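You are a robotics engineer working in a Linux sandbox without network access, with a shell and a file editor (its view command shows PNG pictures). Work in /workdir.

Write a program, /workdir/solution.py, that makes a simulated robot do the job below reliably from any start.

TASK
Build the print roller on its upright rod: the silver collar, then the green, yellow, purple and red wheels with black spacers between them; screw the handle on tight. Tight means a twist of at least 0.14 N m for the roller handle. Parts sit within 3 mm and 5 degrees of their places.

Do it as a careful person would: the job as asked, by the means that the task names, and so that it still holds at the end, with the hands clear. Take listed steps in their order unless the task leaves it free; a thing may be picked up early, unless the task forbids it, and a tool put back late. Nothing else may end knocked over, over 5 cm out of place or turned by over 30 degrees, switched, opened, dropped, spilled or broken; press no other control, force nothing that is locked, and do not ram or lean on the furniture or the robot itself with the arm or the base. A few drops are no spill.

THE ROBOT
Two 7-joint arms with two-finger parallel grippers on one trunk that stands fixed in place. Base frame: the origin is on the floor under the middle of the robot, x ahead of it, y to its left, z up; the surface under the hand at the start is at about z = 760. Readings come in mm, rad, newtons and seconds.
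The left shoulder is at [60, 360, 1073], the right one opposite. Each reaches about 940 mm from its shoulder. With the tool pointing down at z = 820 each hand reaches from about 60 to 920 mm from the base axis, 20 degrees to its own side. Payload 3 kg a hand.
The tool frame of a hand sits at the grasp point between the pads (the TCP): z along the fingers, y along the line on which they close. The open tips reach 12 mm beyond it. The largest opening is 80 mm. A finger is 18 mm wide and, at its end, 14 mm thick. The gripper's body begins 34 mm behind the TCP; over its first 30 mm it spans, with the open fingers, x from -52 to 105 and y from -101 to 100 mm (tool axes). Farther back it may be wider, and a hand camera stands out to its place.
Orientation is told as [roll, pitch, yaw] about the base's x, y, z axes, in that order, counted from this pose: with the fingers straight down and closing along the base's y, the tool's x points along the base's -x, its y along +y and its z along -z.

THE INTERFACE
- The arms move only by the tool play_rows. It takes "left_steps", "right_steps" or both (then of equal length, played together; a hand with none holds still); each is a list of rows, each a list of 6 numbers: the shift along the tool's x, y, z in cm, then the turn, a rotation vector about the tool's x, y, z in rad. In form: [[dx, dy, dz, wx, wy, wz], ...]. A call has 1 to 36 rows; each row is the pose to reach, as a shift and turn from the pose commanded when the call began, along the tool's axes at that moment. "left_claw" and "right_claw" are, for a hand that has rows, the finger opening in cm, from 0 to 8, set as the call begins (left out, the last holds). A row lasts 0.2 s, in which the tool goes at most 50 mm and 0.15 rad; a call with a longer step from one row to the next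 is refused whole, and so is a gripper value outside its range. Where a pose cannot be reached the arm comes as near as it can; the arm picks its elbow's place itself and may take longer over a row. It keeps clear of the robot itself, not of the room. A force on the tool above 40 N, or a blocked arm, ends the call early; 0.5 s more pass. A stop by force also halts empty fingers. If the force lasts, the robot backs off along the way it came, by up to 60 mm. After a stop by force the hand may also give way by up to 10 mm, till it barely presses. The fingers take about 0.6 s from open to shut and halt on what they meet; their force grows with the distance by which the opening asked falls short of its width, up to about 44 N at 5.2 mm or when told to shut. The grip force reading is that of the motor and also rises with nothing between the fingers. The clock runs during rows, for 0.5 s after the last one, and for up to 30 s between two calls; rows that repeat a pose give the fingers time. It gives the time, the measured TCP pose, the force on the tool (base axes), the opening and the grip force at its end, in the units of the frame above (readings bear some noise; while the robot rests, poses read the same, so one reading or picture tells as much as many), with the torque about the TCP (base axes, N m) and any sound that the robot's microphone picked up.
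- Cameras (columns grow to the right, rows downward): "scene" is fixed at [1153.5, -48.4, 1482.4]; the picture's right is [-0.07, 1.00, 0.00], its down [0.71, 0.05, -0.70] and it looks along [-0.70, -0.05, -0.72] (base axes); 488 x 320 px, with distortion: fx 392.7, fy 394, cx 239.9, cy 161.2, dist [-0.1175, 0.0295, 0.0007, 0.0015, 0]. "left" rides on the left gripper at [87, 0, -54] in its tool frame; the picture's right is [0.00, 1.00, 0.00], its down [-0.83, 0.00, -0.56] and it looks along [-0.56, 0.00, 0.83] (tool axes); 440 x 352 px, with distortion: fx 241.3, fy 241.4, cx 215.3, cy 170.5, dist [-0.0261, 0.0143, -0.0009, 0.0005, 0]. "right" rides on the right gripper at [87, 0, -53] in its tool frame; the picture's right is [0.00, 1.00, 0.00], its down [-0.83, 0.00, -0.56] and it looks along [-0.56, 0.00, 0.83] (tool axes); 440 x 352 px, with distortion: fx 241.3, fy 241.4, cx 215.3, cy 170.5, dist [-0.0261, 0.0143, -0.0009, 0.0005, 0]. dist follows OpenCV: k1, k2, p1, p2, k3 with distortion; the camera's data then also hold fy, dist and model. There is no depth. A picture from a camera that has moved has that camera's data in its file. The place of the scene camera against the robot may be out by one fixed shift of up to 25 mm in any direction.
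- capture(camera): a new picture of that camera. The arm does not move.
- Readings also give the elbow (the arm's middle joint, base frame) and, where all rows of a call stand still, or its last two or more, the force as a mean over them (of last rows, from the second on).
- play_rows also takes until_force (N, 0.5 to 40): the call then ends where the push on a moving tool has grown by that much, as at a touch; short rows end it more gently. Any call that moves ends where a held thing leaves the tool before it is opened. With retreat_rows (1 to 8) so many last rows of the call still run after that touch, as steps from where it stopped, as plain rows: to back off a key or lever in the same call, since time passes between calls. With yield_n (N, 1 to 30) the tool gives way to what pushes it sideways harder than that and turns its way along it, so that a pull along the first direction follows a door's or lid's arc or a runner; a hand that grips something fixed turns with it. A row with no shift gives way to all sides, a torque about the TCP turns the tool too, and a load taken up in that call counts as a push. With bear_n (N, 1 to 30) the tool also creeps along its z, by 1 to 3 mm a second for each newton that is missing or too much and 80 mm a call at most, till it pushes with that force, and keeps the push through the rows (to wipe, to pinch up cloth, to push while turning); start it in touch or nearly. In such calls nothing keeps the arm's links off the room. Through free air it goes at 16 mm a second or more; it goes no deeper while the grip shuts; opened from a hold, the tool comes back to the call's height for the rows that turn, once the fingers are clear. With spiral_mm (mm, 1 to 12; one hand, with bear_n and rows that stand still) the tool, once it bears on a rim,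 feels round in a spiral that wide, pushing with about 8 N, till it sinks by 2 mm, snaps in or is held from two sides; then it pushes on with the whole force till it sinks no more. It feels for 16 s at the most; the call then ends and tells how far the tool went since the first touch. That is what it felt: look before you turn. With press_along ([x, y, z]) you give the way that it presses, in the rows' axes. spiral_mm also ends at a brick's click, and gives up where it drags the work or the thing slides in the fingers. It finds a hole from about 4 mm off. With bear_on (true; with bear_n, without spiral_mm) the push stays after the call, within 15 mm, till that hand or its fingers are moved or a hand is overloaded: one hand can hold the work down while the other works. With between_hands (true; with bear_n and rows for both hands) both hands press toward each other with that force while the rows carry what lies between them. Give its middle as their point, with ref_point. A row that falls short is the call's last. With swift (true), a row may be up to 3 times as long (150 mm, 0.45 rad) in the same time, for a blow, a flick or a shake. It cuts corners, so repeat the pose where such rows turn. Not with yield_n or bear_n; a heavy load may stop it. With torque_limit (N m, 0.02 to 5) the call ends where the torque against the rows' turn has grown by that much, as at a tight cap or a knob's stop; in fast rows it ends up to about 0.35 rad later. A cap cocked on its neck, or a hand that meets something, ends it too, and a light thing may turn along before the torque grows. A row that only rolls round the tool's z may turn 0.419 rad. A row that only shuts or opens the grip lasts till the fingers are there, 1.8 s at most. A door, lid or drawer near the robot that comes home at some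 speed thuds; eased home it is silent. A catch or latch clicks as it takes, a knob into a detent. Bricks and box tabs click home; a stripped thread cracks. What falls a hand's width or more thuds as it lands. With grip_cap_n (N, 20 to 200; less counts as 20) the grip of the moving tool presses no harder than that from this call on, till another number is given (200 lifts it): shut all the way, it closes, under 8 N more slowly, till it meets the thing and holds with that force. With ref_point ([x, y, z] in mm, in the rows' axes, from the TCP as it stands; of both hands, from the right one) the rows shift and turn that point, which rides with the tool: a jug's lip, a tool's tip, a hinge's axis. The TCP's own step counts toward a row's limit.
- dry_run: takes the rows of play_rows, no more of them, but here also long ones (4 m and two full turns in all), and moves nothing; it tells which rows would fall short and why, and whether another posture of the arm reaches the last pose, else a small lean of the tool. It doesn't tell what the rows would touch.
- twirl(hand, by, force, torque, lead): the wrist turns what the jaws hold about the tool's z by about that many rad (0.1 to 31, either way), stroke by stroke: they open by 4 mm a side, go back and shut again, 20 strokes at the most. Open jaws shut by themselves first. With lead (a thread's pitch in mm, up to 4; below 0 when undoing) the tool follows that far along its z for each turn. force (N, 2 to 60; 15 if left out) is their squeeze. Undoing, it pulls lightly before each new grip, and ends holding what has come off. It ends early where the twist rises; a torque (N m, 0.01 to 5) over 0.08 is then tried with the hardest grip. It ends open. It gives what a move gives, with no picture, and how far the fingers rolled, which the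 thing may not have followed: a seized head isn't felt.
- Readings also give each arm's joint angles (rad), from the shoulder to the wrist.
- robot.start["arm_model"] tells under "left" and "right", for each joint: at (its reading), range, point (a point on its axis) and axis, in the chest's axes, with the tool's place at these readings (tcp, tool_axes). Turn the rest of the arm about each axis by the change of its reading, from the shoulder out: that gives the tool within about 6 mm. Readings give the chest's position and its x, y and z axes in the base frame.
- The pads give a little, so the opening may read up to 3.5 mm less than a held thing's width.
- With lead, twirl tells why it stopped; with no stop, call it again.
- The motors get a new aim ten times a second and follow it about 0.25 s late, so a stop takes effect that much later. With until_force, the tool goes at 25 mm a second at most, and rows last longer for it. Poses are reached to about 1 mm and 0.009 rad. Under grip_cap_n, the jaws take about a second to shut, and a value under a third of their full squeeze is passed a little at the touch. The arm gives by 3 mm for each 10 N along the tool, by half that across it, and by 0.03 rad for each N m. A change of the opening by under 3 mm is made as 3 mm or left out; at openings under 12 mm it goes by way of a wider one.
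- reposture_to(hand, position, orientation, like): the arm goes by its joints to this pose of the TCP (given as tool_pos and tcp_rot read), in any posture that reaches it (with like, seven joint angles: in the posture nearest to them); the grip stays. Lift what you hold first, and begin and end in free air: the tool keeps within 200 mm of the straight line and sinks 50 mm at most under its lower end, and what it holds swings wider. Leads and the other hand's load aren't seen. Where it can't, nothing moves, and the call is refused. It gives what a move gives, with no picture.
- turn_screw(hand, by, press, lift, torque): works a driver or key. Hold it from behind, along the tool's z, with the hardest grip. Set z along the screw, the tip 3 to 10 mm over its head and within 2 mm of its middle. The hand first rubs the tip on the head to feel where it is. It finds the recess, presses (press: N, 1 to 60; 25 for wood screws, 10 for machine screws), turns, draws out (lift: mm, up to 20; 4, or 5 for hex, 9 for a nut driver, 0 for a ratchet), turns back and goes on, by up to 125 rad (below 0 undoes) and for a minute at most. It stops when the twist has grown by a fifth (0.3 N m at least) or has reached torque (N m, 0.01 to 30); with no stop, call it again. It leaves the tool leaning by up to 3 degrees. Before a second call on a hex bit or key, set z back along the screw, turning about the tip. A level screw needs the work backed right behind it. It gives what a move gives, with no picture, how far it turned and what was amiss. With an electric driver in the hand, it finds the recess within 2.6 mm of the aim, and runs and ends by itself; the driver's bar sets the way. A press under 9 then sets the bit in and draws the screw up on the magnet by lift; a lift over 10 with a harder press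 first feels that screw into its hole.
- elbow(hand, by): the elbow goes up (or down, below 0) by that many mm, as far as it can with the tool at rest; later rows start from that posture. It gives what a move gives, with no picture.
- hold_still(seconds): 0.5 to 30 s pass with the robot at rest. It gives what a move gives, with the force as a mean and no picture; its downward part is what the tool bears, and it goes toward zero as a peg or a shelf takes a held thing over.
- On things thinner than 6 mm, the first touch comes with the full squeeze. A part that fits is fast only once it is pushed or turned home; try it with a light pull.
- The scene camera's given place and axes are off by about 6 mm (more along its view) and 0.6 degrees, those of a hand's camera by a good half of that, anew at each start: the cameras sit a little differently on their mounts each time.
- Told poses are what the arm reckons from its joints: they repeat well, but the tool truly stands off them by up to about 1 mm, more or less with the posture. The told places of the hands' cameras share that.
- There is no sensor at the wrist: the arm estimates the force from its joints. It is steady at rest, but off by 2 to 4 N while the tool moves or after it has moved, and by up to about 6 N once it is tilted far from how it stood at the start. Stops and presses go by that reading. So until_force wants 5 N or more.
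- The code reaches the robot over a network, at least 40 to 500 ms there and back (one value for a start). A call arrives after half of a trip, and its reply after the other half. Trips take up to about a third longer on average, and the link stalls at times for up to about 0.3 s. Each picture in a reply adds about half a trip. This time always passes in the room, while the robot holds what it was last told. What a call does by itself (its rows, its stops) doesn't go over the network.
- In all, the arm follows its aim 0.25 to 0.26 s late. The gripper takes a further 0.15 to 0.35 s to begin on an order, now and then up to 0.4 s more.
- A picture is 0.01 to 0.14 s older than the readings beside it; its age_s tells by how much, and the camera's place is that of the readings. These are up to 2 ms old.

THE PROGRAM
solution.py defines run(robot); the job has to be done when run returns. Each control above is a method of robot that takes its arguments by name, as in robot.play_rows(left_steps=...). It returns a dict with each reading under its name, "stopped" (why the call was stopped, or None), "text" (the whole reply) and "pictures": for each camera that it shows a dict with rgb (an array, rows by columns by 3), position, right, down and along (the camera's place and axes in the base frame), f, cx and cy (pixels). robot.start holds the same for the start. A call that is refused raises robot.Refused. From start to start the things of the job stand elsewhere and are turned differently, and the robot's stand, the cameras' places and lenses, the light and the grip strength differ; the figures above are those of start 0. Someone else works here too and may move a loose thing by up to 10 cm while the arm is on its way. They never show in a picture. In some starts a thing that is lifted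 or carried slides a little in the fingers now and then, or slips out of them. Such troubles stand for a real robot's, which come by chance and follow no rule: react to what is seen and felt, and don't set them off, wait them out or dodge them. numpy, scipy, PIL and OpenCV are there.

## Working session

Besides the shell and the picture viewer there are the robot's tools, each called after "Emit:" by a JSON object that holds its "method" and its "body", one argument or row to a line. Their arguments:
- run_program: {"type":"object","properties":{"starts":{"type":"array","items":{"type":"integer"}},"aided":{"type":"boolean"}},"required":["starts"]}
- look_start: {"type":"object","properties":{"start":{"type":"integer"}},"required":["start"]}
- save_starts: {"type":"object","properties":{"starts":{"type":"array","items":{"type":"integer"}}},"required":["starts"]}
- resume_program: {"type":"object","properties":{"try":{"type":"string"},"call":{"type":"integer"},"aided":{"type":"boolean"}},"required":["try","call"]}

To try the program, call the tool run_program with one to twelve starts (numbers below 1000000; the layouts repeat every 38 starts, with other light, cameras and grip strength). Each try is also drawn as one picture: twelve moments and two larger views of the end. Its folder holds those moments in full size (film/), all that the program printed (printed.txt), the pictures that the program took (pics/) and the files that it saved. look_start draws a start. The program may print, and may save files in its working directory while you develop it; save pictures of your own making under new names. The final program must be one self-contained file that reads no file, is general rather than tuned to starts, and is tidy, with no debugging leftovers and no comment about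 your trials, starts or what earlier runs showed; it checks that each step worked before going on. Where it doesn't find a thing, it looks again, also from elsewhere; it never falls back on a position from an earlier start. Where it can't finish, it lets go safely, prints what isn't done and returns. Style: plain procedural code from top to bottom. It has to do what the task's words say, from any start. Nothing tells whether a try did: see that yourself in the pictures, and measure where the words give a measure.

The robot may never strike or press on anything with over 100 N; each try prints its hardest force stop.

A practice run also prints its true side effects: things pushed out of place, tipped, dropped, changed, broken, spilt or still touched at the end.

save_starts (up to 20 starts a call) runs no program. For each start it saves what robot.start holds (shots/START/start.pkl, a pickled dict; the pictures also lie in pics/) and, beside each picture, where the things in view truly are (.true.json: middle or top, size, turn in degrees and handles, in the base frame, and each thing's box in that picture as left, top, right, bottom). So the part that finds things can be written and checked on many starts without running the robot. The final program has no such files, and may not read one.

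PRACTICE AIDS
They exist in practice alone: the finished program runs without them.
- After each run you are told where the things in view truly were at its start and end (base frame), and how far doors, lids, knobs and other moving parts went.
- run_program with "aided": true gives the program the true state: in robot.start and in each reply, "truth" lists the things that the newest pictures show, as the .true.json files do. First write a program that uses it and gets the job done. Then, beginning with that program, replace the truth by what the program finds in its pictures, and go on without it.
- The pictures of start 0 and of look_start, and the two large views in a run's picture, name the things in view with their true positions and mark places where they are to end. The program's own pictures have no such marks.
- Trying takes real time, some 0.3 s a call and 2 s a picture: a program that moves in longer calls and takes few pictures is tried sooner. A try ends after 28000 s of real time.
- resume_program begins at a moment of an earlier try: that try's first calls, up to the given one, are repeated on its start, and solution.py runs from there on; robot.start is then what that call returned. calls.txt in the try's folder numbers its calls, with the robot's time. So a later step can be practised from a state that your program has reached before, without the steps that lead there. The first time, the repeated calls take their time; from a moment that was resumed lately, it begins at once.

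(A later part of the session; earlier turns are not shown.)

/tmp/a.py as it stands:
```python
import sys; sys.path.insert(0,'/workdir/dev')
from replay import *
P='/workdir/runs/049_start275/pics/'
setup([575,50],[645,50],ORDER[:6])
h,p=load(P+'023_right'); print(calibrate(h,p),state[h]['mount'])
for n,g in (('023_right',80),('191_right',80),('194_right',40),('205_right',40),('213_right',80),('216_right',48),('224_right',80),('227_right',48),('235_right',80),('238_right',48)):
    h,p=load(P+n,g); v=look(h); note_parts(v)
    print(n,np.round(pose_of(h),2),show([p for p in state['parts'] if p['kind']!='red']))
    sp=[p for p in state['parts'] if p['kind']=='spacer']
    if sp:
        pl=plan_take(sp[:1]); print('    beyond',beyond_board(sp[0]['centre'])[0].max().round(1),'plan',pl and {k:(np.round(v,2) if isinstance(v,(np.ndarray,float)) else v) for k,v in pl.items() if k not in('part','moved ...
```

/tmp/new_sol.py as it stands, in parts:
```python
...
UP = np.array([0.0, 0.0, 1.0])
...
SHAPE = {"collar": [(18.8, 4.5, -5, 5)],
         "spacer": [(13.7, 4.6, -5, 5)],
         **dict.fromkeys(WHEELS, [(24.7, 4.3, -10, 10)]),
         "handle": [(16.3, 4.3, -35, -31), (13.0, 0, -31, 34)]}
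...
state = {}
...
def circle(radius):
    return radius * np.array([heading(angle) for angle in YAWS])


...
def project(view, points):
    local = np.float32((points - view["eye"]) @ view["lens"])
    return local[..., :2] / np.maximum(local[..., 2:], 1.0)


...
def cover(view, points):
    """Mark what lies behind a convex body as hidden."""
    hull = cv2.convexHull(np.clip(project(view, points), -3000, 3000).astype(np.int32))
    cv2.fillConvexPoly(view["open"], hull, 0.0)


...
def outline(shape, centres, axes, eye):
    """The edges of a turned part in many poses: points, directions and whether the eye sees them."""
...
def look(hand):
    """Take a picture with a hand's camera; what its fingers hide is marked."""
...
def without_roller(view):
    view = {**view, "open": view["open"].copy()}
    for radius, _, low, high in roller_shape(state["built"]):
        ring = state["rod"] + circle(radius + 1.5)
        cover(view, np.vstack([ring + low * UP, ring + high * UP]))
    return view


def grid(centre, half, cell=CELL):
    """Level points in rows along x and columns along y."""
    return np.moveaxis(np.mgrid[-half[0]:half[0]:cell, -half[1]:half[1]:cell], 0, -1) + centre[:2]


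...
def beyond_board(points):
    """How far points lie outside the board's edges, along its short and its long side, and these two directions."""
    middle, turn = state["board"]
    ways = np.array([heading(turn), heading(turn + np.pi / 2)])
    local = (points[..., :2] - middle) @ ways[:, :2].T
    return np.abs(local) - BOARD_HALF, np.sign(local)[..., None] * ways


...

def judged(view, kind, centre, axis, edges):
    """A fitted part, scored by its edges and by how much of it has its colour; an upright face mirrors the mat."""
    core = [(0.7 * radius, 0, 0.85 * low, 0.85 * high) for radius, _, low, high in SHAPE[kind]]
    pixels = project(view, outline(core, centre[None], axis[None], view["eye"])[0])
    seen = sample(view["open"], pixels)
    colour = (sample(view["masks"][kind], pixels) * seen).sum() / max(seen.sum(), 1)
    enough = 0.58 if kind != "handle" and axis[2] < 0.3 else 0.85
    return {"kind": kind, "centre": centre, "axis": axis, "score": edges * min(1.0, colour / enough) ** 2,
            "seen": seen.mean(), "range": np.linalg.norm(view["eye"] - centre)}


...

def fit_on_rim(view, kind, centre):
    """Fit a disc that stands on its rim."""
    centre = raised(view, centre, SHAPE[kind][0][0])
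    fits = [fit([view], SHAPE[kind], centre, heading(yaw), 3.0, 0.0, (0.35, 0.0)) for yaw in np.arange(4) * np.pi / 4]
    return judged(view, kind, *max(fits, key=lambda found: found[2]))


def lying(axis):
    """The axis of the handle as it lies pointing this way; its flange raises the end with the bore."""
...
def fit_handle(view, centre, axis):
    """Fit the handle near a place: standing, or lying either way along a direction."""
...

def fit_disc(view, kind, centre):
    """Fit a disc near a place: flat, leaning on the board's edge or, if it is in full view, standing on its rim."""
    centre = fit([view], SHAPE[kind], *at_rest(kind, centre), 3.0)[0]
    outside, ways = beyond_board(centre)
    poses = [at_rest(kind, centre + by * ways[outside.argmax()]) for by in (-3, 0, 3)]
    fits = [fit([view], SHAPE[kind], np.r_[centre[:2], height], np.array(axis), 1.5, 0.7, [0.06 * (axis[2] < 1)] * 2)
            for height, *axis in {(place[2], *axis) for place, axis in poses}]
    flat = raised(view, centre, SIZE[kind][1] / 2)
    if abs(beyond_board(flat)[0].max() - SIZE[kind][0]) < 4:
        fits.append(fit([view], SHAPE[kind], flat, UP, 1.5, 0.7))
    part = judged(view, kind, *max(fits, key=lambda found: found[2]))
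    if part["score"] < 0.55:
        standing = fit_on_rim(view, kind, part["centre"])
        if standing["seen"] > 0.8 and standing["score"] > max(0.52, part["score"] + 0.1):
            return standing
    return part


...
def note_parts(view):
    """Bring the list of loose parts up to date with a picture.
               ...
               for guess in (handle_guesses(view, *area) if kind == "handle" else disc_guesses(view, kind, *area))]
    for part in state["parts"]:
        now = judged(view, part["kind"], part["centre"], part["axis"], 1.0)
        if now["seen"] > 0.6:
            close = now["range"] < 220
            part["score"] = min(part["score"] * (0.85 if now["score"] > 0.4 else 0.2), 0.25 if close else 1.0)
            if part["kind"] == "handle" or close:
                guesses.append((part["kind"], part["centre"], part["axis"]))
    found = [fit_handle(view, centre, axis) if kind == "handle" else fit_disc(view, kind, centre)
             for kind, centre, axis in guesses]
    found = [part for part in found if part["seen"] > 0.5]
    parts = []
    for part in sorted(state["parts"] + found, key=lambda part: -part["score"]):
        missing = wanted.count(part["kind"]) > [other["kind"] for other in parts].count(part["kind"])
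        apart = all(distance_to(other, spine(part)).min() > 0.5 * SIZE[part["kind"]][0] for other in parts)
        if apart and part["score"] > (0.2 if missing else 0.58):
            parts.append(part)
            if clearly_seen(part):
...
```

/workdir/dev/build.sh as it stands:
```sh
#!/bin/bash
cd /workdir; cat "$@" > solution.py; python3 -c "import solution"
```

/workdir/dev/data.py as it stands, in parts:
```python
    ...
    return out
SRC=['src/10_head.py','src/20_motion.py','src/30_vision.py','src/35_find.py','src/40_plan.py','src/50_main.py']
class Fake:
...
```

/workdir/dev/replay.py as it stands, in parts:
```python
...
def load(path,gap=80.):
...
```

```bash
cd /workdir; pkill -f regress.py; cat /tmp/regress.txt; python3 - <<'EOF'
def sub(f,a,b):
    s=open(f).read(); assert s.count(a)==1,(f,a,s.count(a)); open(f,'w').write(s.replace(a,b))
f='src/35_find.py'
sub(f,'''def judged(view, kind, centre, axis, edges):
    """A fitted part, scored by its edges and by how much of it has its colour; an upright face mirrors the mat."""
''','''def judged(view, kind, centre, axis, edges, enough=0.85):
    """A fitted part, scored by its edges and by whether enough of it has its colour."""
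''')
sub(f,'''    enough = 0.58 if kind != "handle" and axis[2] < 0.3 else 0.85
''','')
sub(f,'''def fit_on_rim(view, kind, centre):
    """Fit a disc that stands on its rim."""
''','''def fit_on_rim(view, kind, centre, known):
    """Fit a disc that stands on its rim. Its face may take on the mat's colour, so a known one needs less of its own."""
''')
sub(f,'''    return judged(view, kind, *max(fits, key=lambda found: found[2]))


def lying''','''    return judged(view, kind, *max(fits, key=lambda found: found[2]), 0.55 if known else 0.85)


def lying''')
sub(f,'''def fit_disc(view, kind, centre):
''','''def fit_disc(view, kind, centre, noted_axis):
''')
sub(f,'''fit_on_rim(view, kind, part["centre"])''','''fit_on_rim(view, kind, part["centre"], noted_axis[2] < 0.3)''')
sub(f,'''    found = [fit_handle(view, centre, axis) if kind == "handle" else fit_disc(view, kind, centre)
''','''    found = [fit_handle(view, centre, axis) if kind == "handle" else fit_disc(view, kind, centre, axis)
''')
EOF
sed -i 's|Its face may take on the mat.s colour, so a known one needs less of its own.|Its face may look like the mat, so a known one needs less of its colour.|' src/35_find.py
grep -n "fit_disc\|fit_on_rim" src/*.py; dev/build.sh src/*.py; awk 'length>120' solution.py; cp solution.py /tmp/new_sol.py; python3 /tmp/a.py 2>&1 | cut -c1-250 | grep -v beyond
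cat > /tmp/c.py <<'EOF'
import sys,glob,pickle,time,numpy as np,cv2,importlib.util
def mod(p,n):
    sp=importlib.util.spec_from_file_location(n,p); m=importlib.util.module_from_spec(sp); sp.loader.exec_module(m); return m
class R:
    def __init__(s,p): s.p=p
    def capture(s,camera): return {"pictures":{camera:s.p}}
for run,i in (('046_start121',2),('044_start9',7),('044_start85',7),('043_start90',4),('043_start90',20)):
  l=pickle.load(open('/workdir/runs/%s/log.pkl'%run,'rb'))[i]
  for p in ('/workdir/dev/final_049.py','/tmp/new_sol.py'):
    S=mod(p,'m'); S.state.clear(); S.state.update(pickle.loads(l['state'])); S.state['robot']=R(l['pic'])
    S.state["area"]=S.grid(S.state["board"][0]+[50,0],(240,540))
    S.state["on_table"]=np.uint8(S.beyond_board(S.state['area'])[0].max(2)<250)*np.uint8(S.state['area'][...,0]>S.state['board'][0][0]-150)
    S.state["clutter"]=np.zeros((*S.state["on_table"].shape,3),np.float32)
    S.note_parts(S.look(l['cam']))
    print(run,i,p[-12:],[(p['kind'],round(p['score'],2),np.round(p['centre']).tolist()) for p in S.state['parts'] if p['kind']!='handle' and p['axis'][2]<0.3])
EOF
python3 /tmp/c.py
```

```text
.. 048_start273 2
.. 046_start273 21
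.. 046_start159 39
046_start121 2 look_from<survey spacer 0.61 [ 603. -214.  783.] range 404 [('spacer ring', [599.0, -222.0, 774.0], 0)]
.. 046_start121 55
044_start9 7 hover_over<take<clear_the_way spacer 0.68 [619. 113. 783.] range 168 [('print wheel', [616.0, 139.0, 779.0], 0)]
.. 044_start9 76
044_start85 7 hover_over<take<clear_the_way collar 0.71 [629. 132. 788.] range 170 [('print wheel', [616.0, 139.0, 779.0], 0)]
.. 044_start85 97
.. 044_start47 118
.. 044_start161 139
.. 043_start98 159
043_start90 4 look_from<survey collar 0.53 [496.  17. 779.] range 476 []
043_start90 20 hover_over<take<add spacer 0.56 [532. 100. 783.] range 195 [('spacer ring', [527.0, 93.0, 774.0], 0)]
.. 043_start90 179
043_start9 7 hover_over<take<clear_the_way spacer 0.66 [623. 133. 783.] range 176 [('print wheel', [616.0, 139.0, 779.0], 0)]
043_start9 7 hover_over<take<clear_the_way spacer 0.66 [628. 112. 783.] range 163 [('print wheel', [616.0, 139.0, 779.0], 0)]
src/35_find.py:160:def fit_on_rim(view, kind, centre, known):
src/35_find.py:182:def fit_disc(view, kind, centre, noted_axis):
src/35_find.py:194:        standing = fit_on_rim(view, kind, part["centre"], noted_axis[2] < 0.3)
src/35_find.py:290:    found = [fit_handle(view, centre, axis) if kind == "handle" else fit_disc(view, kind, centre, axis)
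0.8585020599752072 [ 0.06722317  1.78494185 -9.36674172]
023_right [ 5.12460e+02 -5.50600e+01  1.01292e+03 -2.82000e+00  5.20000e-01] spacer 0.70 [536.7 148.4 774. ] ax[0. 0. 1.] seen1.00 | spacer 0.70 [ 647.1 -228.   773.9] ax[0. 0. 1.] seen1.00 | handle 0.41 [ 519.2 -198.8  783.6] ax[ 0.26  0.97 -0.06] s
191_right [ 6.0043e+02  3.3110e+01  9.9948e+02 -2.7700e+00  5.2000e-01] spacer 0.76 [ 646.9 -228.8  773.9] ax[0. 0. 1.] seen1.00 | handle 0.62 [ 620.4 -222.8  782.5] ax[ 0.23  0.97 -0.06] seen1.00
194_right [ 6.5075e+02 -2.3008e+02  8.3810e+02  3.0100e+00  2.0000e-01] spacer 0.69 [ 644.9 -229.4  774.1] ax[0. 0. 1.] seen1.00 | handle 0.42 [ 619.4 -223.5  782.1] ax[-0.24 -0.97 -0.05] seen0.75
205_right [ 6.5102e+02 -2.3173e+02  8.3849e+02  2.8700e+00  2.1000e-01] handle 0.48 [ 620.  -227.5  782. ] ax[ 0.15  0.99 -0.06] seen0.55
213_right [ 5.10010e+02 -5.45900e+01  1.01269e+03 -2.81000e+00  5.20000e-01] spacer 0.63 [ 653.5 -249.5  773.7] ax[-0.37  0.93  0.  ] seen1.00 | handle 0.62 [ 622.3 -222.8  782.7] ax[ 0.21  0.98 -0.05] seen1.00
216_right [ 6.6012e+02 -2.5081e+02  8.4592e+02  3.0000e+00  2.0000e-01] spacer 0.66 [ 652.6 -249.9  773.7] ax[-0.46  0.89  0.  ] seen1.00 | handle 0.50 [ 621.2 -223.3  782.1] ax[ 0.12  0.99 -0.08] seen0.78
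224_right [ 5.09630e+02 -5.52000e+01  1.01254e+03 -2.80000e+00  5.20000e-01] spacer 0.66 [ 653.8 -249.1  773.7] ax[-0.52  0.85  0.  ] seen1.00 | handle 0.63 [ 622.1 -222.6  782.8] ax[ 0.18  0.98 -0.04] seen1.00
227_right [ 6.5817e+02 -2.4981e+02  8.4536e+02  3.1400e+00  2.0000e-01] spacer 0.70 [ 651.1 -251.2  773.7] ax[-0.49  0.87  0.  ] seen1.00 | handle 0.50 [ 621.8 -224.4  783.9] ax[-0.2  -0.98 -0.04] seen0.54
235_right [ 5.10390e+02 -5.56500e+01  1.01221e+03 -2.81000e+00  5.20000e-01] handle 0.62 [ 621.7 -223.5  782.9] ax[ 0.21  0.98 -0.05] seen1.00 | spacer 0.62 [ 653.8 -249.5  773.7] ax[-0.42  0.91  0.  ] seen1.00
238_right [ 6.5957e+02 -2.4945e+02  8.4793e+02 -3.1400e+00  2.1000e-01] spacer 0.69 [ 651.6 -249.8  773.7] ax[-0.49  0.87  0.  ] seen1.00 | handle 0.51 [ 620.8 -222.   782.6] ax[ 0.19  0.98 -0.04] seen0.83
046_start121 2 final_049.py []
046_start121 2 p/new_sol.py []
044_start9 7 final_049.py [('spacer', np.float64(0.59), [619.0, 113.0, 783.0])]
044_start9 7 p/new_sol.py [('spacer', np.float64(0.59), [619.0, 113.0, 783.0])]
044_start85 7 final_049.py [('collar', np.float64(0.6), [629.0, 131.0, 788.0])]
044_start85 7 p/new_sol.py [('collar', np.float64(0.6), [629.0, 131.0, 788.0])]
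043_start90 4 final_049.py []
043_start90 4 p/new_sol.py []
043_start90 20 final_049.py []
043_start90 20 p/new_sol.py []
```

```bash
cd /workdir; cat > /tmp/d.py <<'EOF'
import sys,glob,pickle,time,numpy as np,cv2,importlib.util
from PIL import Image
def mod(p,n):
    sp=importlib.util.spec_from_file_location(n,p); m=importlib.util.module_from_spec(sp); sp.loader.exec_module(m); return m
class R:
    def __init__(s,p): s.p=p
    def capture(s,camera): return {"pictures":{camera:s.p}}
T=[]
for run,i in (('044_start9',7),('044_start85',7),('043_start9',7)):
    l=pickle.load(open('/workdir/runs/%s/log.pkl'%run,'rb'))[i]
    S=mod('/tmp/new_sol.py','m'); S.state.clear(); S.state.update(pickle.loads(l['state'])); S.state['robot']=R(l['pic'])
    S.state["area"]=S.grid(S.state["board"][0]+[50,0],(240,540))
    S.state["on_table"]=np.uint8(S.beyond_board(S.state['area'])[0].max(2)<250)*np.uint8(S.state['area'][...,0]>S.state['board'][0][0]-150)
    S.state["clutter"]=np.zeros((*S.state["on_table"].shape,3),np.float32)
    v=S.look(l['cam']); S.note_parts(v)
    im=(v['rgb']*255).astype(np.uint8).copy()
    print(run,[(p['kind'],round(float(p['score']),2),np.round(p['centre']).tolist()) for p in S.state['parts']])
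    for p in S.state['parts']:
        if p['kind']!='handle' and p['axis'][2]<0.3:
            pts,_,seen=S.outline(S.SHAPE[p['kind']],p['centre'][None],p['axis'][None],v['eye'])
            for q in S.project(v,pts[0][seen[0]]): cv2.circle(im,(int(q[0]),int(q[1])),1,(0,255,0),-1)
    T.append(im)
Image.fromarray(np.hstack(T)).save('/tmp/m.png')
EOF
python3 /tmp/d.py; grep -h PARTS runs/044_start9/dbg.txt | head -8
```

```text
044_start9 [('green', 0.87, [645.0, -151.0, 779.0]), ('collar', 0.84, [574.0, -147.0, 774.0]), ('spacer', 0.74, [699.0, 48.0, 771.0]), ('spacer', 0.72, [537.0, 148.0, 774.0]), ('purple', 0.69, [645.0, -60.0, 779.0]), ('spacer', 0.69, [646.0, -229.0, 774.0]), ('yellow', 0.63, [642.0, 248.0, 779.0]), ('spacer', 0.59, [619.0, 113.0, 783.0]), ('handle', 0.57, [516.0, -202.0, 783.0])]
044_start85 [('green', 0.87, [644.0, -149.0, 779.0]), ('collar', 0.85, [573.0, -146.0, 774.0]), ('spacer', 0.75, [698.0, 47.0, 772.0]), ('spacer', 0.73, [645.0, -226.0, 774.0]), ('spacer', 0.71, [534.0, 150.0, 774.0]), ('purple', 0.7, [644.0, -60.0, 779.0]), ('yellow', 0.67, [638.0, 250.0, 779.0]), ('collar', 0.6, [629.0, 131.0, 788.0]), ('handle', 0.55, [516.0, -201.0, 783.0])]
043_start9 [('green', 0.87, [645.0, -151.0, 779.0]), ('collar', 0.85, [574.0, -147.0, 774.0]), ('spacer', 0.74, [699.0, 49.0, 772.0]), ('spacer', 0.72, [537.0, 148.0, 774.0]), ('spacer', 0.69, [647.0, -229.0, 774.0]), ('purple', 0.68, [645.0, -60.0, 779.0]), ('spacer', 0.66, [628.0, 112.0, 783.0]), ('yellow', 0.65, [641.0, 247.0, 779.0]), ('handle', 0.55, [516.0, -202.0, 783.0])]
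PARTS g0.86(648,-152) r0.84(619,138) p0.76(647,-62) s0.75(537,148) s0.71(701,47) c0.67(575,-150) y0.67(641,250)
PARTS g0.86(648,-152) r0.85(618,138) p0.76(647,-62) s0.73(537,149) y0.72(642,250) s0.71(701,47) c0.67(575,-150)
PARTS g0.88(644,-151) r0.83(618,138) s0.72(700,47) s0.72(537,148) p0.71(645,-61) c0.70(573,-150) y0.63(642,248) s0.57(644,-232) h0.48(516,-199)
PARTS g0.87(645,-151) c0.84(574,-147) r0.83(618,138) s0.72(700,47) s0.72(537,148) p0.72(647,-61) s0.69(646,-229) y0.63(642,248) h0.57(516,-202)
PARTS g0.87(645,-151) c0.84(574,-147) s0.74(700,48) s0.72(537,148) p0.69(645,-60) s0.69(646,-229) y0.63(642,248) h0.57(516,-202) r0.25(618,138)
PARTS g0.87(645,-151) c0.84(574,-147) s0.74(707,36) s0.72(537,148) p0.69(646,-60) s0.69(646,-229) y0.63(642,248) h0.57(516,-202) r0.25(618,138)
PARTS g0.87(645,-151) c0.84(574,-147) s0.80(746,104) s0.72(537,148) p0.69(646,-60) s0.69(646,-229) y0.63(642,248) h0.57(516,-202) r0.40(626,132)
PARTS g0.87(645,-151) c0.84(574,-147) s0.81(746,104) s0.72(537,148) p0.69(646,-60) s0.69(646,-229) y0.63(642,248) h0.57(516,-202) r0.40(626,132)
```

View /tmp/m.png

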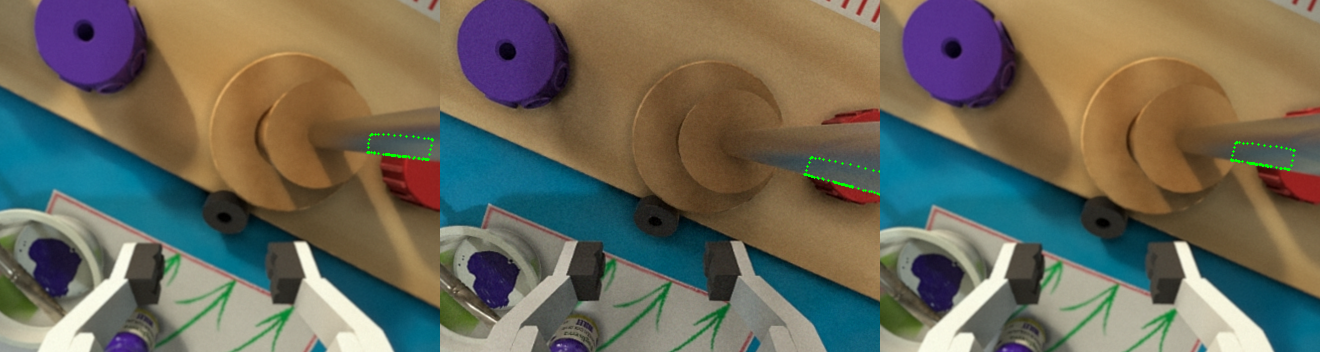

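```bash
cd /workdir; python3 - <<'EOF'
def sub(f,a,b):
    s=open(f).read(); assert s.count(a)==1,(f,a,s.count(a)); open(f,'w').write(s.replace(a,b))
sub('src/30_vision.py','''    hull = cv2.convexHull(np.clip(project(view, points), -3000, 3000).astype(np.int32))
    cv2.fillConvexPoly(view["open"], hull, 0.0)
''','''    ahead = points[(points - view["eye"]) @ view["lens"][:, 2] > 10]
    if len(ahead):
        cv2.fillConvexPoly(view["open"], cv2.convexHull(project(view, ahead).astype(np.int32)), 0.0)
''')
sub('src/35_find.py','''np.vstack([ring + low * UP, ring + high * UP])''','''np.vstack([ring + height * UP for height in np.linspace(low, high, 12)])''')
EOF
dev/build.sh src/*.py; awk 'length>120' solution.py; cp solution.py /tmp/new_sol.py; sed -i "s|    im=(v\['rgb'\]\*255)|    im=(v['rgb']*255*(0.5+0.5*S.without_roller(v)['open'][...,None]))|" /tmp/d.py; python3 /tmp/d.py; timeout 200 python3 dev/regress.py 14
```

```text
044_start9 [('green', 0.87, [645.0, -151.0, 779.0]), ('collar', 0.84, [574.0, -147.0, 774.0]), ('red', 0.83, [618.0, 138.0, 779.0]), ('spacer', 0.74, [700.0, 48.0, 771.0]), ('spacer', 0.72, [537.0, 148.0, 774.0]), ('purple', 0.69, [645.0, -60.0, 779.0]), ('spacer', 0.69, [646.0, -229.0, 774.0]), ('yellow', 0.63, [642.0, 248.0, 779.0]), ('handle', 0.57, [516.0, -202.0, 783.0])]
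044_start85 [('green', 0.87, [644.0, -149.0, 779.0]), ('collar', 0.85, [573.0, -146.0, 774.0]), ('red', 0.83, [614.0, 140.0, 779.0]), ('spacer', 0.75, [698.0, 47.0, 772.0]), ('spacer', 0.73, [645.0, -226.0, 774.0]), ('spacer', 0.71, [534.0, 150.0, 774.0]), ('purple', 0.7, [644.0, -60.0, 779.0]), ('yellow', 0.67, [638.0, 250.0, 779.0]), ('handle', 0.55, [516.0, -201.0, 783.0])]
043_start9 [('green', 0.87, [645.0, -151.0, 779.0]), ('collar', 0.85, [574.0, -147.0, 774.0]), ('red', 0.82, [617.0, 138.0, 779.0]), ('spacer', 0.74, [699.0, 49.0, 772.0]), ('spacer', 0.72, [537.0, 148.0, 774.0]), ('spacer', 0.69, [647.0, -229.0, 774.0]), ('purple', 0.68, [645.0, -60.0, 779.0]), ('yellow', 0.65, [641.0, 247.0, 779.0]), ('handle', 0.55, [516.0, -202.0, 783.0])]
.. 048_start273 2
.. 046_start273 21
.. 046_start159 39
.. 046_start121 55
```

View /tmp/m.png

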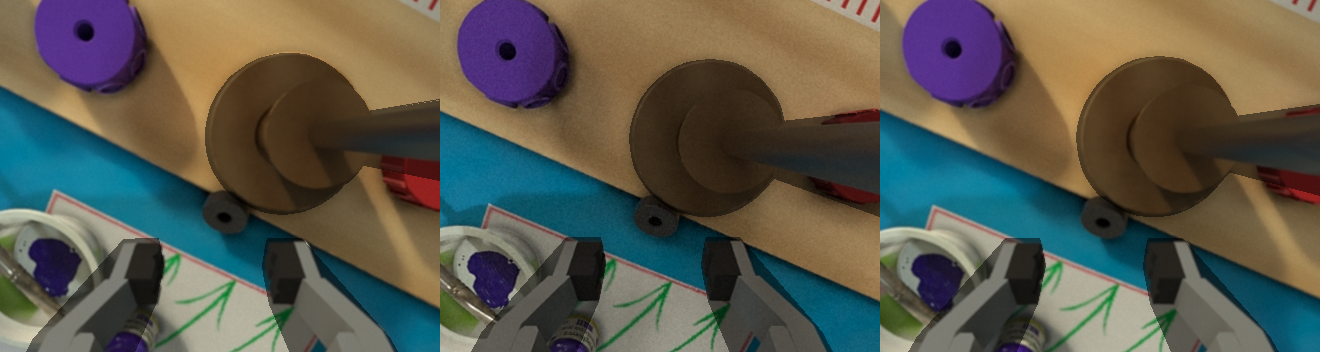

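```bash
cd /workdir; cp -r src dev/src_051; dev/build.sh src/*.py; cp solution.py dev/final_051.py; md5sum solution.py; diff dev/final_049.py solution.py
```

```text
aef1ed93bd8b4edbc81394da4ab303db  solution.py
261,262c261,263
<     hull = cv2.convexHull(np.clip(project(view, points), -3000, 3000).astype(np.int32))
<     cv2.fillConvexPoly(view["open"], hull, 0.0)
---
>     ahead = points[(points - view["eye"]) @ view["lens"][:, 2] > 10]
>     if len(ahead):
>         cv2.fillConvexPoly(view["open"], cv2.convexHull(project(view, ahead).astype(np.int32)), 0.0)
441c442
<         cover(view, np.vstack([ring + low * UP, ring + high * UP]))
---
>         cover(view, np.vstack([ring + height * UP for height in np.linspace(low, high, 12)]))
531,532c532,533
< def judged(view, kind, centre, axis, edges):
<     """A fitted part, scored by its edges and by how much of it has its colour."""
---
> def judged(view, kind, centre, axis, edges, enough=0.85):
>     """A fitted part, scored by its edges and by whether enough of it has its colour."""
537c538
<     return {"kind": kind, "centre": centre, "axis": axis, "score": edges * min(1.0, colour / 0.85) ** 2,
---
>     return {"kind": kind, "centre": centre, "axis": axis, "score": edges * min(1.0, colour / enough) ** 2,
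547,548c548,549
< def fit_on_rim(view, kind, centre):
<     """Fit a disc that stands on its rim."""
---
> def fit_on_rim(view, kind, centre, known):
>     """Fit a disc that stands on its rim. Its face may look like the mat, so a known one needs less of its colour."""
551c552
<     return judged(view, kind, *max(fits, key=lambda found: found[2]))
---
>     return judged(view, kind, *max(fits, key=lambda found: found[2]), 0.55 if known else 0.85)
569c570
< def fit_disc(view, kind, centre):
---
> def fit_disc(view, kind, centre, noted_axis):
581c582
<         standing = fit_on_rim(view, kind, part["centre"])
---
>         standing = fit_on_rim(view, kind, part["centre"], noted_axis[2] < 0.3)
677c678
<     found = [fit_handle(view, centre, axis) if kind == "handle" else fit_disc(view, kind, centre)
---
>     found = [fit_handle(view, centre, axis) if kind == "handle" else fit_disc(view, kind, centre, axis)
960c961
<     The board's wood holds a disc back more than the fingers do, so none is dragged there.
---
>     It has to lie flat on the mat: the board's wood holds a disc back more than the fingers do.
962c963
<     if part["kind"] == "handle" or beyond_board(part["centre"])[0].max() < 0:
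---
>     if part["kind"] == "handle" or part["centre"][2] > TABLE + SIZE[part["kind"]][1] / 2 + 4:
1223,1224c1224,1228
<     """Hover over a loose part and look, till the plan for taking it holds good from there. Gives that plan."""
<     plan = choose_plan(kind, near)
---
>     """Hover over a loose part and look, till the plan for taking it holds good from there. Gives that plan.
> 
>     A part that is made out only from higher up, but at the same place each time, is taken as seen from there.
>     """
>     plan, unmoved = choose_plan(kind, near), 0
1236a1241,1242
>         if unmoved > 3:
>             return plan
1239c1245,1246
<         if count >= 2 and np.linalg.norm(plan["part"]["centre"] - centre) < 5:
---
>         unmoved = unmoved + 1 if np.linalg.norm(plan["part"]["centre"] - centre) < 5 else 0
>         if count >= 2 and unmoved:
```

Emit:
{"method": "run_program", "body": {
  "starts": [275,383,386,388,390,392,395,397,401,404,407,411],
  "aided": false
}}

```text
start 275: the program ran to its end; ended at 784 s after 342 calls; force stops 0; side effects: none; picture: runs/051_start275/film.png
truly, at the start (base frame, mm): collar middle [573.0, -148.0, 774.0], turned -169.0 degrees; print wheel middle [645.0, -150.0, 779.0], turned -90.0 degrees; spacer ring middle [535.0, 149.0, 774.0], turned 22.0 degrees; print wheel middle [640.0, 250.0, 779.0], turned -90.0 degrees; spacer ring middle [645.0, -228.0, 774.0], turned 31.0 degrees; print wheel middle [645.0, -60.0, 779.0], turned -90.0 degrees; spacer ring middle [699.0, 48.0, 771.0], turned 150.0 degrees; print wheel middle [616.0, 139.0, 779.0], turned 34.0 degrees; roller handle middle [518.0, -200.0, 784.0], turned 77.0 degrees; roller rod middle [645.0, 50.0, 870.0], turned -90.0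 degrees; bottle cap middle [770.0, 250.0, 766.0], turned -90.0 degrees; roller work board middle [575.0, 50.0, 782.0], turned -90.0 degrees; paint jar lid middle [840.0, 265.0, 765.0], turned -70.0 degrees; violet paint jar middle [805.0, 33.0, 779.0], turned -98.0 degrees; wide flat paintbrush middle [763.0, -70.0, 794.0], turned 65.0 degrees; paint jar lid middle [915.0, 235.0, 794.0], turned -80.0 degrees
truly, at the end (base frame, mm): print wheel middle [645.0, 50.0, 859.0], turned -41.0 degrees; print wheel middle [645.0, 51.0, 889.0], turned -146.0 degrees; print wheel middle [645.0, 50.0, 919.0], turned -135.0 degrees; print wheel middle [645.0, 51.0, 949.0], turned 0.0 degrees; roller handle middle [645.0, 50.0, 995.0], turned -14.0 degrees; sponge middle [780.0, -510.0, 776.0]
Done: the roller is built and its handle is tightened to about 0.27 N m.

start 383: the program ran to its end; ended at 616 s after 288 calls; force stops 0; side effects: none; picture: runs/051_start383/film.png
truly, at the start (base frame, mm): collar middle [647.0, -230.0, 774.0], turned -80.0 degrees; print wheel middle [745.0, -250.0, 779.0], turned -90.0 degrees; spacer ring middle [741.0, 102.0, 774.0], turned -122.0 degrees; print wheel middle [742.0, 177.0, 779.0], turned -170.0 degrees; spacer ring middle [608.0, -63.0, 774.0], turned 82.0 degrees; print wheel middle [759.0, -142.0, 779.0], turned 43.0 degrees; spacer ring middle [582.0, -150.0, 774.0], turned 0.0 degrees; print wheel middle [733.0, 23.0, 779.0], turned -145.0 degrees; roller handle middle [778.0, -396.0, 775.0], turned 129.0 degrees; roller rod middle [745.0, -50.0, 870.0], turned -90.0 degrees; roller work board middle [675.0, -50.0, 782.0], turned -90.0 degrees
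truly, at the end (base frame, mm): print wheel middle [745.0, -49.0, 859.0], turned -81.0 degrees; spacer ring middle [745.0, -49.0, 934.0], turned -117.0 degrees; print wheel middle [745.0, -49.0, 889.0], turned 130.0 degrees; print wheel middle [745.0, -50.0, 919.0], turned 27.0 degrees; print wheel middle [745.0, -49.0, 949.0], turned -96.0 degrees; roller handle middle [745.0, -50.0, 995.0], turned -130.0 degrees
Done: the roller is built and its handle is tightened to about 0.35 N m.

start 386: the program ran to its end; ended at 626 s after 286 calls; force stops 0; side effects: none; picture: runs/051_start386/film.png
truly, at the start (base frame, mm): collar middle [570.0, -294.0, 774.0], turned 127.0 degrees; print wheel middle [695.0, -300.0, 779.0], turned -90.0 degrees; spacer ring middle [551.0, 113.0, 774.0], turned -26.0 degrees; print wheel middle [679.0, 151.0, 779.0], turned -104.0 degrees; spacer ring middle [586.0, -163.0, 774.0], turned 141.0 degrees; print wheel middle [677.0, -214.0, 779.0], turned -35.0 degrees; spacer ring middle [610.0, 89.0, 774.0], turned 83.0 degrees; print wheel middle [674.0, 10.0, 779.0], turned -94.0 degrees; roller handle middle [598.0, -30.0, 784.0], turned 50.0 degrees; roller rod middle [695.0, -100.0, 870.0], turned -90.0 degrees; roller work board middle [625.0, -100.0, 782.0], turned -90.0 degrees; bottle cap middle [820.0, 100.0, 766.0], turned -90.0 degrees; wide flat paintbrush middle [813.0, -220.0, 794.0], turned 65.0 degrees; blank drawing sheet middle [845.0, 285.0, 760.0], its own corners [[764.0, 384.0, 760.0], [779.0, 175.0, 760.0], [926.0, 185.0, 760.0], [912.0, 395.0, 760.0]], 100% lying open; paint jar lid middle [890.0, 115.0, 765.0], turned -70.0 degrees; mixing cup middle [832.0, -186.0, 775.0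], turned -90.0 degrees
truly, at the end (base frame, mm): print wheel middle [694.0, -100.0, 859.0], turned -72.0 degrees; print wheel middle [694.0, -100.0, 889.0], turned -140.0 degrees; print wheel middle [694.0, -100.0, 919.0], turned -67.0 degrees; print wheel middle [695.0, -100.0, 949.0], turned -117.0 degrees; roller handle middle [695.0, -100.0, 995.0], turned 85.0 degrees
Done: the roller is built and its handle is tightened to about 0.60 N m.

start 388: the program ran to its end; ended at 459 s after 218 calls; force stops 0; side effects: roller handle on the floor; picture: runs/051_start388/film.png
truly, at the start (base frame, mm): collar middle [635.0, -245.0, 774.0], turned -90.0 degrees; print wheel middle [745.0, -250.0, 779.0], turned -90.0 degrees; spacer ring middle [591.0, 32.0, 774.0], turned -115.0 degrees; print wheel middle [733.0, 182.0, 779.0], turned -4.0 degrees; spacer ring middle [577.0, -307.0, 774.0], turned 91.0 degrees; print wheel middle [745.0, -160.0, 779.0], turned -90.0 degrees; spacer ring middle [569.0, -90.0, 774.0], turned 67.0 degrees; print wheel middle [735.0, 60.0, 779.0], turned -90.0 degrees; roller handle middle [570.0, -232.0, 783.0], turned -93.0 degrees; roller rod middle [745.0, -50.0, 870.0], turned -90.0 degrees; roller work board middle [675.0, -50.0, 782.0], turned -90.0 degrees
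truly, at the end (base frame, mm): print wheel middle [745.0, -50.0, 859.0], turned -95.0 degrees; print wheel middle [745.0, -50.0, 889.0], turned -20.0 degrees; print wheel middle [745.0, -50.0, 919.0], turned -108.0 degrees; print wheel middle [745.0, -50.0, 949.0], turned -84.0 degrees; roller handle middle [382.0, -155.0, 15.0], turned 35.0 degrees
truly, parts that move: pen drawer slides from 0 (shut) to 320 (open) mm: 0 at the start, 0 to 0 on the way, 0 at the end
Stopped: the handle was not found. Not done: put on the handle, screw the handle tight.

start 390: the program ran to its end; ended at 741 s after 279 calls; force stops 0; side effects: none; picture: runs/051_start390/film.png
truly, at the start (base frame, mm): collar middle [585.0, -295.0, 774.0], turned -90.0 degrees; print wheel middle [695.0, -300.0, 779.0], turned -90.0 degrees; spacer ring middle [608.0, -68.0, 774.0], turned -150.0 degrees; print wheel middle [680.0, 178.0, 779.0], turned 30.0 degrees; spacer ring middle [689.0, -387.0, 771.0], turned 70.0 degrees; print wheel middle [695.0, -210.0, 779.0], turned -90.0 degrees; spacer ring middle [583.0, 168.0, 774.0], turned -137.0 degrees; print wheel middle [701.0, 28.0, 779.0], turned 19.0 degrees; roller handle middle [555.0, -140.0, 784.0], turned 94.0 degrees; roller rod middle [695.0, -100.0, 870.0], turned -90.0 degrees; roller work board middle [625.0, -100.0, 782.0], turned -90.0 degrees
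truly, at the end (base frame, mm): print wheel middle [695.0, -100.0, 859.0], turned -97.0 degrees; print wheel middle [695.0, -100.0, 889.0], turned 2.0 degrees; print wheel middle [695.0, -100.0, 919.0], turned -104.0 degrees; print wheel middle [695.0, -100.0, 949.0], turned 14.0 degrees; roller handle middle [695.0, -100.0, 995.0], turned 104.0 degrees
Done: the roller is built and its handle is tightened to about 0.44 N m.

start 392: the program ran to its end; ended at 707 s after 286 calls; force stops 0; side effects: none; picture: runs/051_start392/film.png
truly, at the start (base frame, mm): collar middle [485.0, -145.0, 774.0], turned -90.0 degrees; print wheel middle [595.0, -150.0, 779.0], turned -90.0 degrees; spacer ring middle [501.0, 126.0, 774.0], turned -15.0 degrees; print wheel middle [601.0, 302.0, 779.0], turned 85.0 degrees; spacer ring middle [422.0, -191.0, 774.0], turned 30.0 degrees; print wheel middle [595.0, -60.0, 779.0], turned -90.0 degrees; spacer ring middle [435.0, 220.0, 774.0], turned -55.0 degrees; print wheel middle [596.0, 190.0, 779.0], turned 151.0 degrees; roller handle middle [422.0, -135.0, 782.0], turned -87.0 degrees; roller rod middle [595.0, 50.0, 870.0], turned -90.0 degrees; wide flat paintbrush middle [713.0, -70.0, 794.0], turned 65.0 degrees; roller work board middle [525.0, 50.0, 782.0], turned -90.0 degrees; spare mixing cup middle [760.0, -255.0, 775.0], turned -50.0 degrees; mixing cup middle [732.0, -36.0, 775.0], turned -90.0 degrees; bottle cap middle [720.0, 250.0, 766.0], turned -90.0 degrees; round paintbrush middle [772.0, -350.0, 771.0], turned 0.0 degrees
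truly, at the end (base frame, mm): print wheel middle [595.0, 50.0, 919.0], turned -142.0 degrees; print wheel middle [595.0, 50.0, 949.0], turned 99.0 degrees; roller handle middle [595.0, 50.0, 995.0], turned -137.0 degrees; sponge middle [730.0, -510.0, 776.0]; blank drawing sheet middle [745.0, 435.0, 760.0], its own corners [[664.0, 535.0, 760.0], [679.0, 325.0, 760.0], [826.0, 335.0, 760.0], [811.0, 545.0, 760.0]], 100% lying open; fine liner brush middle [771.0, -390.0, 770.0], turned 0.0 degrees; bottle cap middle [720.0, 250.0, 766.0], turned -90.0 degrees; round paintbrush middle [772.0, -350.0, 771.0], turned 0.0 degrees
Done: the roller is built and its handle is tightened to about 0.21 N m.

start 395: the program ran to its end; ended at 733 s after 304 calls; force stops 0; side effects: none; picture: runs/051_start395/film.png
truly, at the start (base frame, mm): collar middle [585.0, -145.0, 774.0], turned -90.0 degrees; print wheel middle [705.0, -166.0, 779.0], turned 127.0 degrees; spacer ring middle [630.0, 35.0, 774.0], turned 101.0 degrees; print wheel middle [692.0, 287.0, 779.0], turned 39.0 degrees; spacer ring middle [517.0, -105.0, 774.0], turned -176.0 degrees; print wheel middle [695.0, -60.0, 779.0], turned -90.0 degrees; spacer ring middle [625.0, 195.0, 774.0], turned 88.0 degrees; print wheel middle [685.0, 160.0, 779.0], turned -90.0 degrees; roller handle middle [519.0, -45.0, 784.0], turned 75.0 degrees; roller rod middle [695.0, 50.0, 870.0], turned -90.0 degrees; roller work board middle [625.0, 50.0, 782.0], turned -90.0 degrees; bottle cap middle [820.0, 250.0, 766.0], turned -90.0 degrees; paint jar lid middle [890.0, 265.0, 765.0], turned -70.0 degrees; wide flat paintbrush middle [813.0, -70.0, 794.0], turned 65.0 degrees; blank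 drawing sheet middle [845.0, 435.0, 760.0], its own corners [[764.0, 534.0, 760.0], [779.0, 325.0, 760.0], [926.0, 335.0, 760.0], [912.0, 545.0, 760.0]], 100% lying open
truly, at the end (base frame, mm): print wheel middle [695.0, 50.0, 859.0], turned 117.0 degrees; print wheel middle [695.0, 50.0, 889.0], turned 4.0 degrees; print wheel middle [695.0, 50.0, 919.0], turned -114.0 degrees; print wheel middle [695.0, 50.0, 949.0], turned -82.0 degrees; roller handle middle [695.0, 50.0, 995.0], turned 104.0 degrees
Done: the roller is built and its handle is tightened to about 0.31 N m.

start 397: the program ran to its end; ended at 741 s after 311 calls; force stops 0; side effects: none; picture: runs/051_start397/film.png
truly, at the start (base frame, mm): collar middle [728.0, -88.0, 774.0], turned 10.0 degrees; print wheel middle [795.0, -100.0, 779.0], turned -90.0 degrees; spacer ring middle [648.0, 125.0, 774.0], turned -164.0 degrees; print wheel middle [800.0, 335.0, 779.0], turned 169.0 degrees; spacer ring middle [740.0, 273.0, 774.0], turned -108.0 degrees; print wheel middle [804.0, -19.0, 779.0], turned -56.0 degrees; spacer ring middle [637.0, 48.0, 774.0], turned -159.0 degrees; print wheel middle [797.0, 203.0, 779.0], turned 100.0 degrees; roller handle middle [723.0, -187.0, 781.0], turned -56.0 degrees; roller work board middle [725.0, 100.0, 782.0], turned -90.0 degrees; roller rod middle [795.0, 100.0, 870.0], turned -90.0 degrees; spare mixing cup middle [960.0, -205.0, 775.0], turned -50.0 degrees; spare paint drawer middle [803.0, -280.0, 656.0], slid to 0.0 (shut 0.0, open 320.0); wide flat paintbrush middle [913.0, -20.0, 794.0], turned 65.0 degrees; round paintbrush middle [972.0, -300.0, 771.0], turned 0.0 degrees; fine liner brush middle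 [970.0, -340.0, 770.0], turned 0.0 degrees
truly, at the end (base frame, mm): print wheel middle [794.0, 99.0, 859.0], turned -28.0 degrees; print wheel middle [794.0, 99.0, 889.0], turned 152.0 degrees; print wheel middle [794.0, 99.0, 919.0], turned -74.0 degrees; print wheel middle [794.0, 99.0, 949.0], turned 106.0 degrees; roller handle middle [794.0, 99.0, 995.0], turned -81.0 degrees
truly, parts that move: spare paint drawer slides from 0 (shut) to 320 (open) mm: 0 at the start, 0 to 0 on the way, 0 at the end
Done: the roller is built and its handle is tightened to about 0.40 N m.

start 401: the program ran to its end; ended at 652 s after 291 calls; force stops 0; side effects: none; picture: runs/051_start401/film.png
truly, at the start (base frame, mm): collar middle [585.0, -245.0, 774.0], turned -90.0 degrees; print wheel middle [681.0, -261.0, 779.0], turned -104.0 degrees; spacer ring middle [617.0, 204.0, 774.0], turned -59.0 degrees; print wheel middle [682.0, 106.0, 779.0], turned -119.0 degrees; spacer ring middle [519.0, 19.0, 774.0], turned 10.0 degrees; print wheel middle [695.0, -160.0, 779.0], turned -90.0 degrees; spacer ring middle [613.0, -30.0, 774.0], turned -65.0 degrees; print wheel middle [696.0, 16.0, 779.0], turned 98.0 degrees; roller handle middle [520.0, -113.0, 783.0], turned 95.0 degrees; roller rod middle [695.0, -50.0, 870.0], turned -90.0 degrees; roller work board middle [625.0, -50.0, 782.0], turned -90.0 degrees; bottle cap middle [820.0, 150.0, 766.0], turned -90.0 degrees; blank drawing sheet middle [845.0, 335.0, 760.0], its own corners [[764.0, 434.0, 760.0], [779.0, 225.0, 760.0], [926.0, 235.0, 760.0], [912.0, 445.0, 760.0]], 100% lying open; paint jar lid middle [890.0, 165.0, 765.0], turned -70.0 degrees; wide flat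 paintbrush middle [813.0, -170.0, 794.0], turned 65.0 degrees
truly, at the end (base frame, mm): print wheel middle [695.0, -51.0, 859.0], turned -113.0 degrees; print wheel middle [695.0, -51.0, 889.0], turned -150.0 degrees; print wheel middle [695.0, -51.0, 919.0], turned -124.0 degrees; print wheel middle [695.0, -50.0, 949.0], turned 160.0 degrees; roller handle middle [695.0, -50.0, 995.0], turned -114.0 degrees
truly, parts that move: spare paint drawer slides from 0 (shut) to 320 (open) mm: 0 at the start, 0 to 0 on the way, 0 at the end
Done: the roller is built and its handle is tightened to about 0.39 N m.

start 404: the program ran to its end; ended at 615 s after 290 calls; force stops 0; side effects: none; picture: runs/051_start404/film.png
truly, at the start (base frame, mm): collar middle [585.0, -95.0, 774.0], turned -90.0 degrees; print wheel middle [695.0, -100.0, 779.0], turned -90.0 degrees; spacer ring middle [563.0, -1.0, 774.0], turned -112.0 degrees; print wheel middle [704.0, 312.0, 779.0], turned -54.0 degrees; spacer ring middle [626.0, 27.0, 774.0], turned -15.0 degrees; print wheel middle [709.0, 3.0, 779.0], turned -55.0 degrees; spacer ring middle [597.0, 179.0, 774.0], turned -36.0 degrees; print wheel middle [685.0, 210.0, 779.0], turned -90.0 degrees; roller handle middle [577.0, 84.0, 784.0], turned -67.0 degrees; roller rod middle [695.0, 100.0, 870.0], turned -90.0 degrees; roller work board middle [625.0, 100.0, 782.0], turned -90.0 degrees; bottle cap middle [820.0, 300.0, 766.0], turned -90.0 degrees; wide flat paintbrush middle [813.0, -20.0, 794.0], turned 65.0 degrees; spare mixing cup middle [860.0, -205.0, 775.0], turned -50.0 degrees; round paintbrush middle [872.0, -300.0, 771.0], turned 0.0 degrees; fine liner brush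 middle [870.0, -340.0, 770.0], turned 0.0 degrees
truly, at the end (base frame, mm): print wheel middle [696.0, 99.0, 859.0], turned -111.0 degrees; print wheel middle [696.0, 99.0, 889.0], turned -126.0 degrees; print wheel middle [696.0, 99.0, 919.0], turned -132.0 degrees; print wheel middle [696.0, 100.0, 949.0], turned -120.0 degrees; roller handle middle [696.0, 100.0, 995.0], turned -130.0 degrees
Done: the roller is built and its handle is tightened to about 0.38 N m.

start 407: the program ran to its end; ended at 605 s after 278 calls; force stops 0; side effects: none; picture: runs/051_start407/film.png
truly, at the start (base frame, mm): collar middle [535.0, -195.0, 774.0], turned -90.0 degrees; print wheel middle [645.0, -200.0, 779.0], turned -90.0 degrees; spacer ring middle [509.0, 115.0, 774.0], turned 60.0 degrees; print wheel middle [642.0, 222.0, 779.0], turned 79.0 degrees; spacer ring middle [453.0, -237.0, 772.0], turned 89.0 degrees; print wheel middle [662.0, -97.0, 779.0], turned -101.0 degrees; spacer ring middle [524.0, 235.0, 774.0], turned 171.0 degrees; print wheel middle [646.0, 77.0, 779.0], turned -110.0 degrees; roller handle middle [513.0, -96.0, 784.0], turned -66.0 degrees; wide flat paintbrush middle [763.0, -120.0, 794.0], turned 65.0 degrees; spare mixing cup middle [810.0, -305.0, 775.0], turned -50.0 degrees; roller rod middle [645.0, 0.0, 870.0], turned -90.0 degrees; round paintbrush middle [822.0, -400.0, 771.0], turned 0.0 degrees; fine liner brush middle [821.0, -440.0, 770.0], turned 0.0 degrees; roller work board middle [575.0, 0.0, 782.0], turned -90.0 degrees; mixing cup middle [782.0, -86.0, 775.0], turned -90.0 degrees
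truly, at the end (base frame, mm): print wheel middle [646.0, 1.0, 859.0], turned -89.0 degrees; print wheel middle [646.0, 1.0, 889.0], turned 45.0 degrees; print wheel middle [646.0, 1.0, 919.0], turned -131.0 degrees; print wheel middle [645.0, 1.0, 949.0], turned -61.0 degrees; roller handle middle [646.0, 0.0, 995.0], turned -133.0 degrees; sponge middle [780.0, -560.0, 776.0]
truly, parts that move: spare paint drawer slides from 0 (shut) to 320 (open) mm: 0 at the start, 0 to 0 on the way, 0 at the end
Done: the roller is built and its handle is tightened to about 0.38 N m.

start 411: the program ran to its end; ended at 609 s after 276 calls; force stops 0; side effects: none; picture: runs/051_start411/film.png
truly, at the start (base frame, mm): collar middle [585.0, -295.0, 774.0], turned -90.0 degrees; print wheel middle [695.0, -300.0, 779.0], turned -90.0 degrees; spacer ring middle [609.0, -100.0, 774.0], turned 2.0 degrees; print wheel middle [672.0, 169.0, 779.0], turned -142.0 degrees; spacer ring middle [554.0, -225.0, 774.0], turned 73.0 degrees; print wheel middle [679.0, -192.0, 779.0], turned 15.0 degrees; spacer ring middle [619.0, -4.0, 774.0], turned 143.0 degrees; print wheel middle [699.0, 13.0, 779.0], turned 95.0 degrees; roller handle middle [554.0, -358.0, 784.0], turned -3.0 degrees
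truly, at the end (base frame, mm): print wheel middle [695.0, -100.0, 859.0], turned -117.0 degrees; print wheel middle [695.0, -100.0, 889.0], turned 170.0 degrees; print wheel middle [695.0, -100.0, 919.0], turned -29.0 degrees; print wheel middle [695.0, -100.0, 949.0], turned 76.0 degrees; roller handle middle [695.0, -100.0, 995.0], turned -135.0 degrees
Done: the roller is built and its handle is tightened to about 0.24 N m.
```

```bash
cd /workdir; md5sum solution.py dev/final_051.py; cat runs/051_start388/printed.txt; sed -n 150,218p runs/051_start388/calls.txt | tr '\n' ';'; echo; ls runs/051_start388/pics | grep png | tr '\n' ' '
```

```text
aef1ed93bd8b4edbc81394da4ab303db  solution.py
aef1ed93bd8b4edbc81394da4ab303db  dev/final_051.py
Stopped: the handle was not found. Not done: put on the handle, screw the handle tight.
150 308.5 s play_rows;151 309.3 s play_rows;152 310.9 s play_rows;153 312.5 s play_rows;154 313.4 s play_rows;155 313.5 s capture;156 316.8 s play_rows;157 316.9 s capture;158 318.7 s play_rows;159 319.6 s play_rows;160 321.8 s play_rows;161 323.4 s play_rows;162 324.4 s play_rows;163 326.0 s play_rows;164 326.1 s capture;165 330.7 s play_rows;166 335.7 s play_rows;167 336.9 s play_rows;168 337.0 s capture;169 341.2 s play_rows;170 342.9 s play_rows;171 344.6 s play_rows;172 345.4 s play_rows;173 345.5 s capture;174 347.7 s play_rows;175 349.2 s play_rows;176 350.2 s play_rows;177 355.3 s play_rows;178 356.6 s play_rows;179 359.9 s play_rows;180 360.0 s capture;181 364.4 s play_rows;182 364.4 s capture;183 369.2 s play_rows;184 373.0 s play_rows;185 373.1 s capture;186 378.3 s play_rows;187 378.4 s capture;188 383.3 s play_rows;189 386.3 s play_rows;190 386.4 s capture;191 391.5 s play_rows;192 391.6 s capture;193 395.7 s play_rows;194 395.8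 s capture;195 401.0 s play_rows;196 401.1 s capture;197 406.9 s play_rows;198 409.8 s play_rows;199 409.9 s capture;200 414.9 s play_rows;201 414.9 s capture;202 419.2 s play_rows;203 419.3 s capture;204 423.8 s play_rows;205 423.9 s capture;206 429.3 s play_rows;207 432.3 s play_rows;208 432.4 s capture;209 436.6 s play_rows;210 436.7 s capture;211 442.9 s play_rows;212 445.8 s play_rows;213 445.9 s capture;214 451.2 s play_rows;215 451.3 s capture;216 454.5 s play_rows;217 455.5 s play_rows;218 458.7 s play_rows;
000_left.png 000_right.png 000_scene.png 007_left.png 011_right.png 014_right.png 018_left.png 020_left.png 024_right.png 027_right.png 031_right.png 038_right.png 044_right.png 054_right.png 057_right.png 063_right.png 065_right.png 075_right.png 078_right.png 084_right.png 086_right.png 094_right.png 098_left.png 105_left.png 108_left.png 115_left.png 118_left.png 123_left.png 126_left.png 133_left.png 137_right.png 142_right.png 145_right.png 154_right.png 158_right.png 163_right.png 167_right.png 174_right.png 178_left.png 185_left.png 187_left.png 195_left.png 200_right.png 205_right.png 213_left.png 215_left.png 218_right.png 221_right.png 224_left.png 226_left.png 228_left.png 231_left.png 234_right.png 236_right.png 238_right.png 241_right.png 244_left.png 246_left.png 249_right.png 252_right.png 
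```

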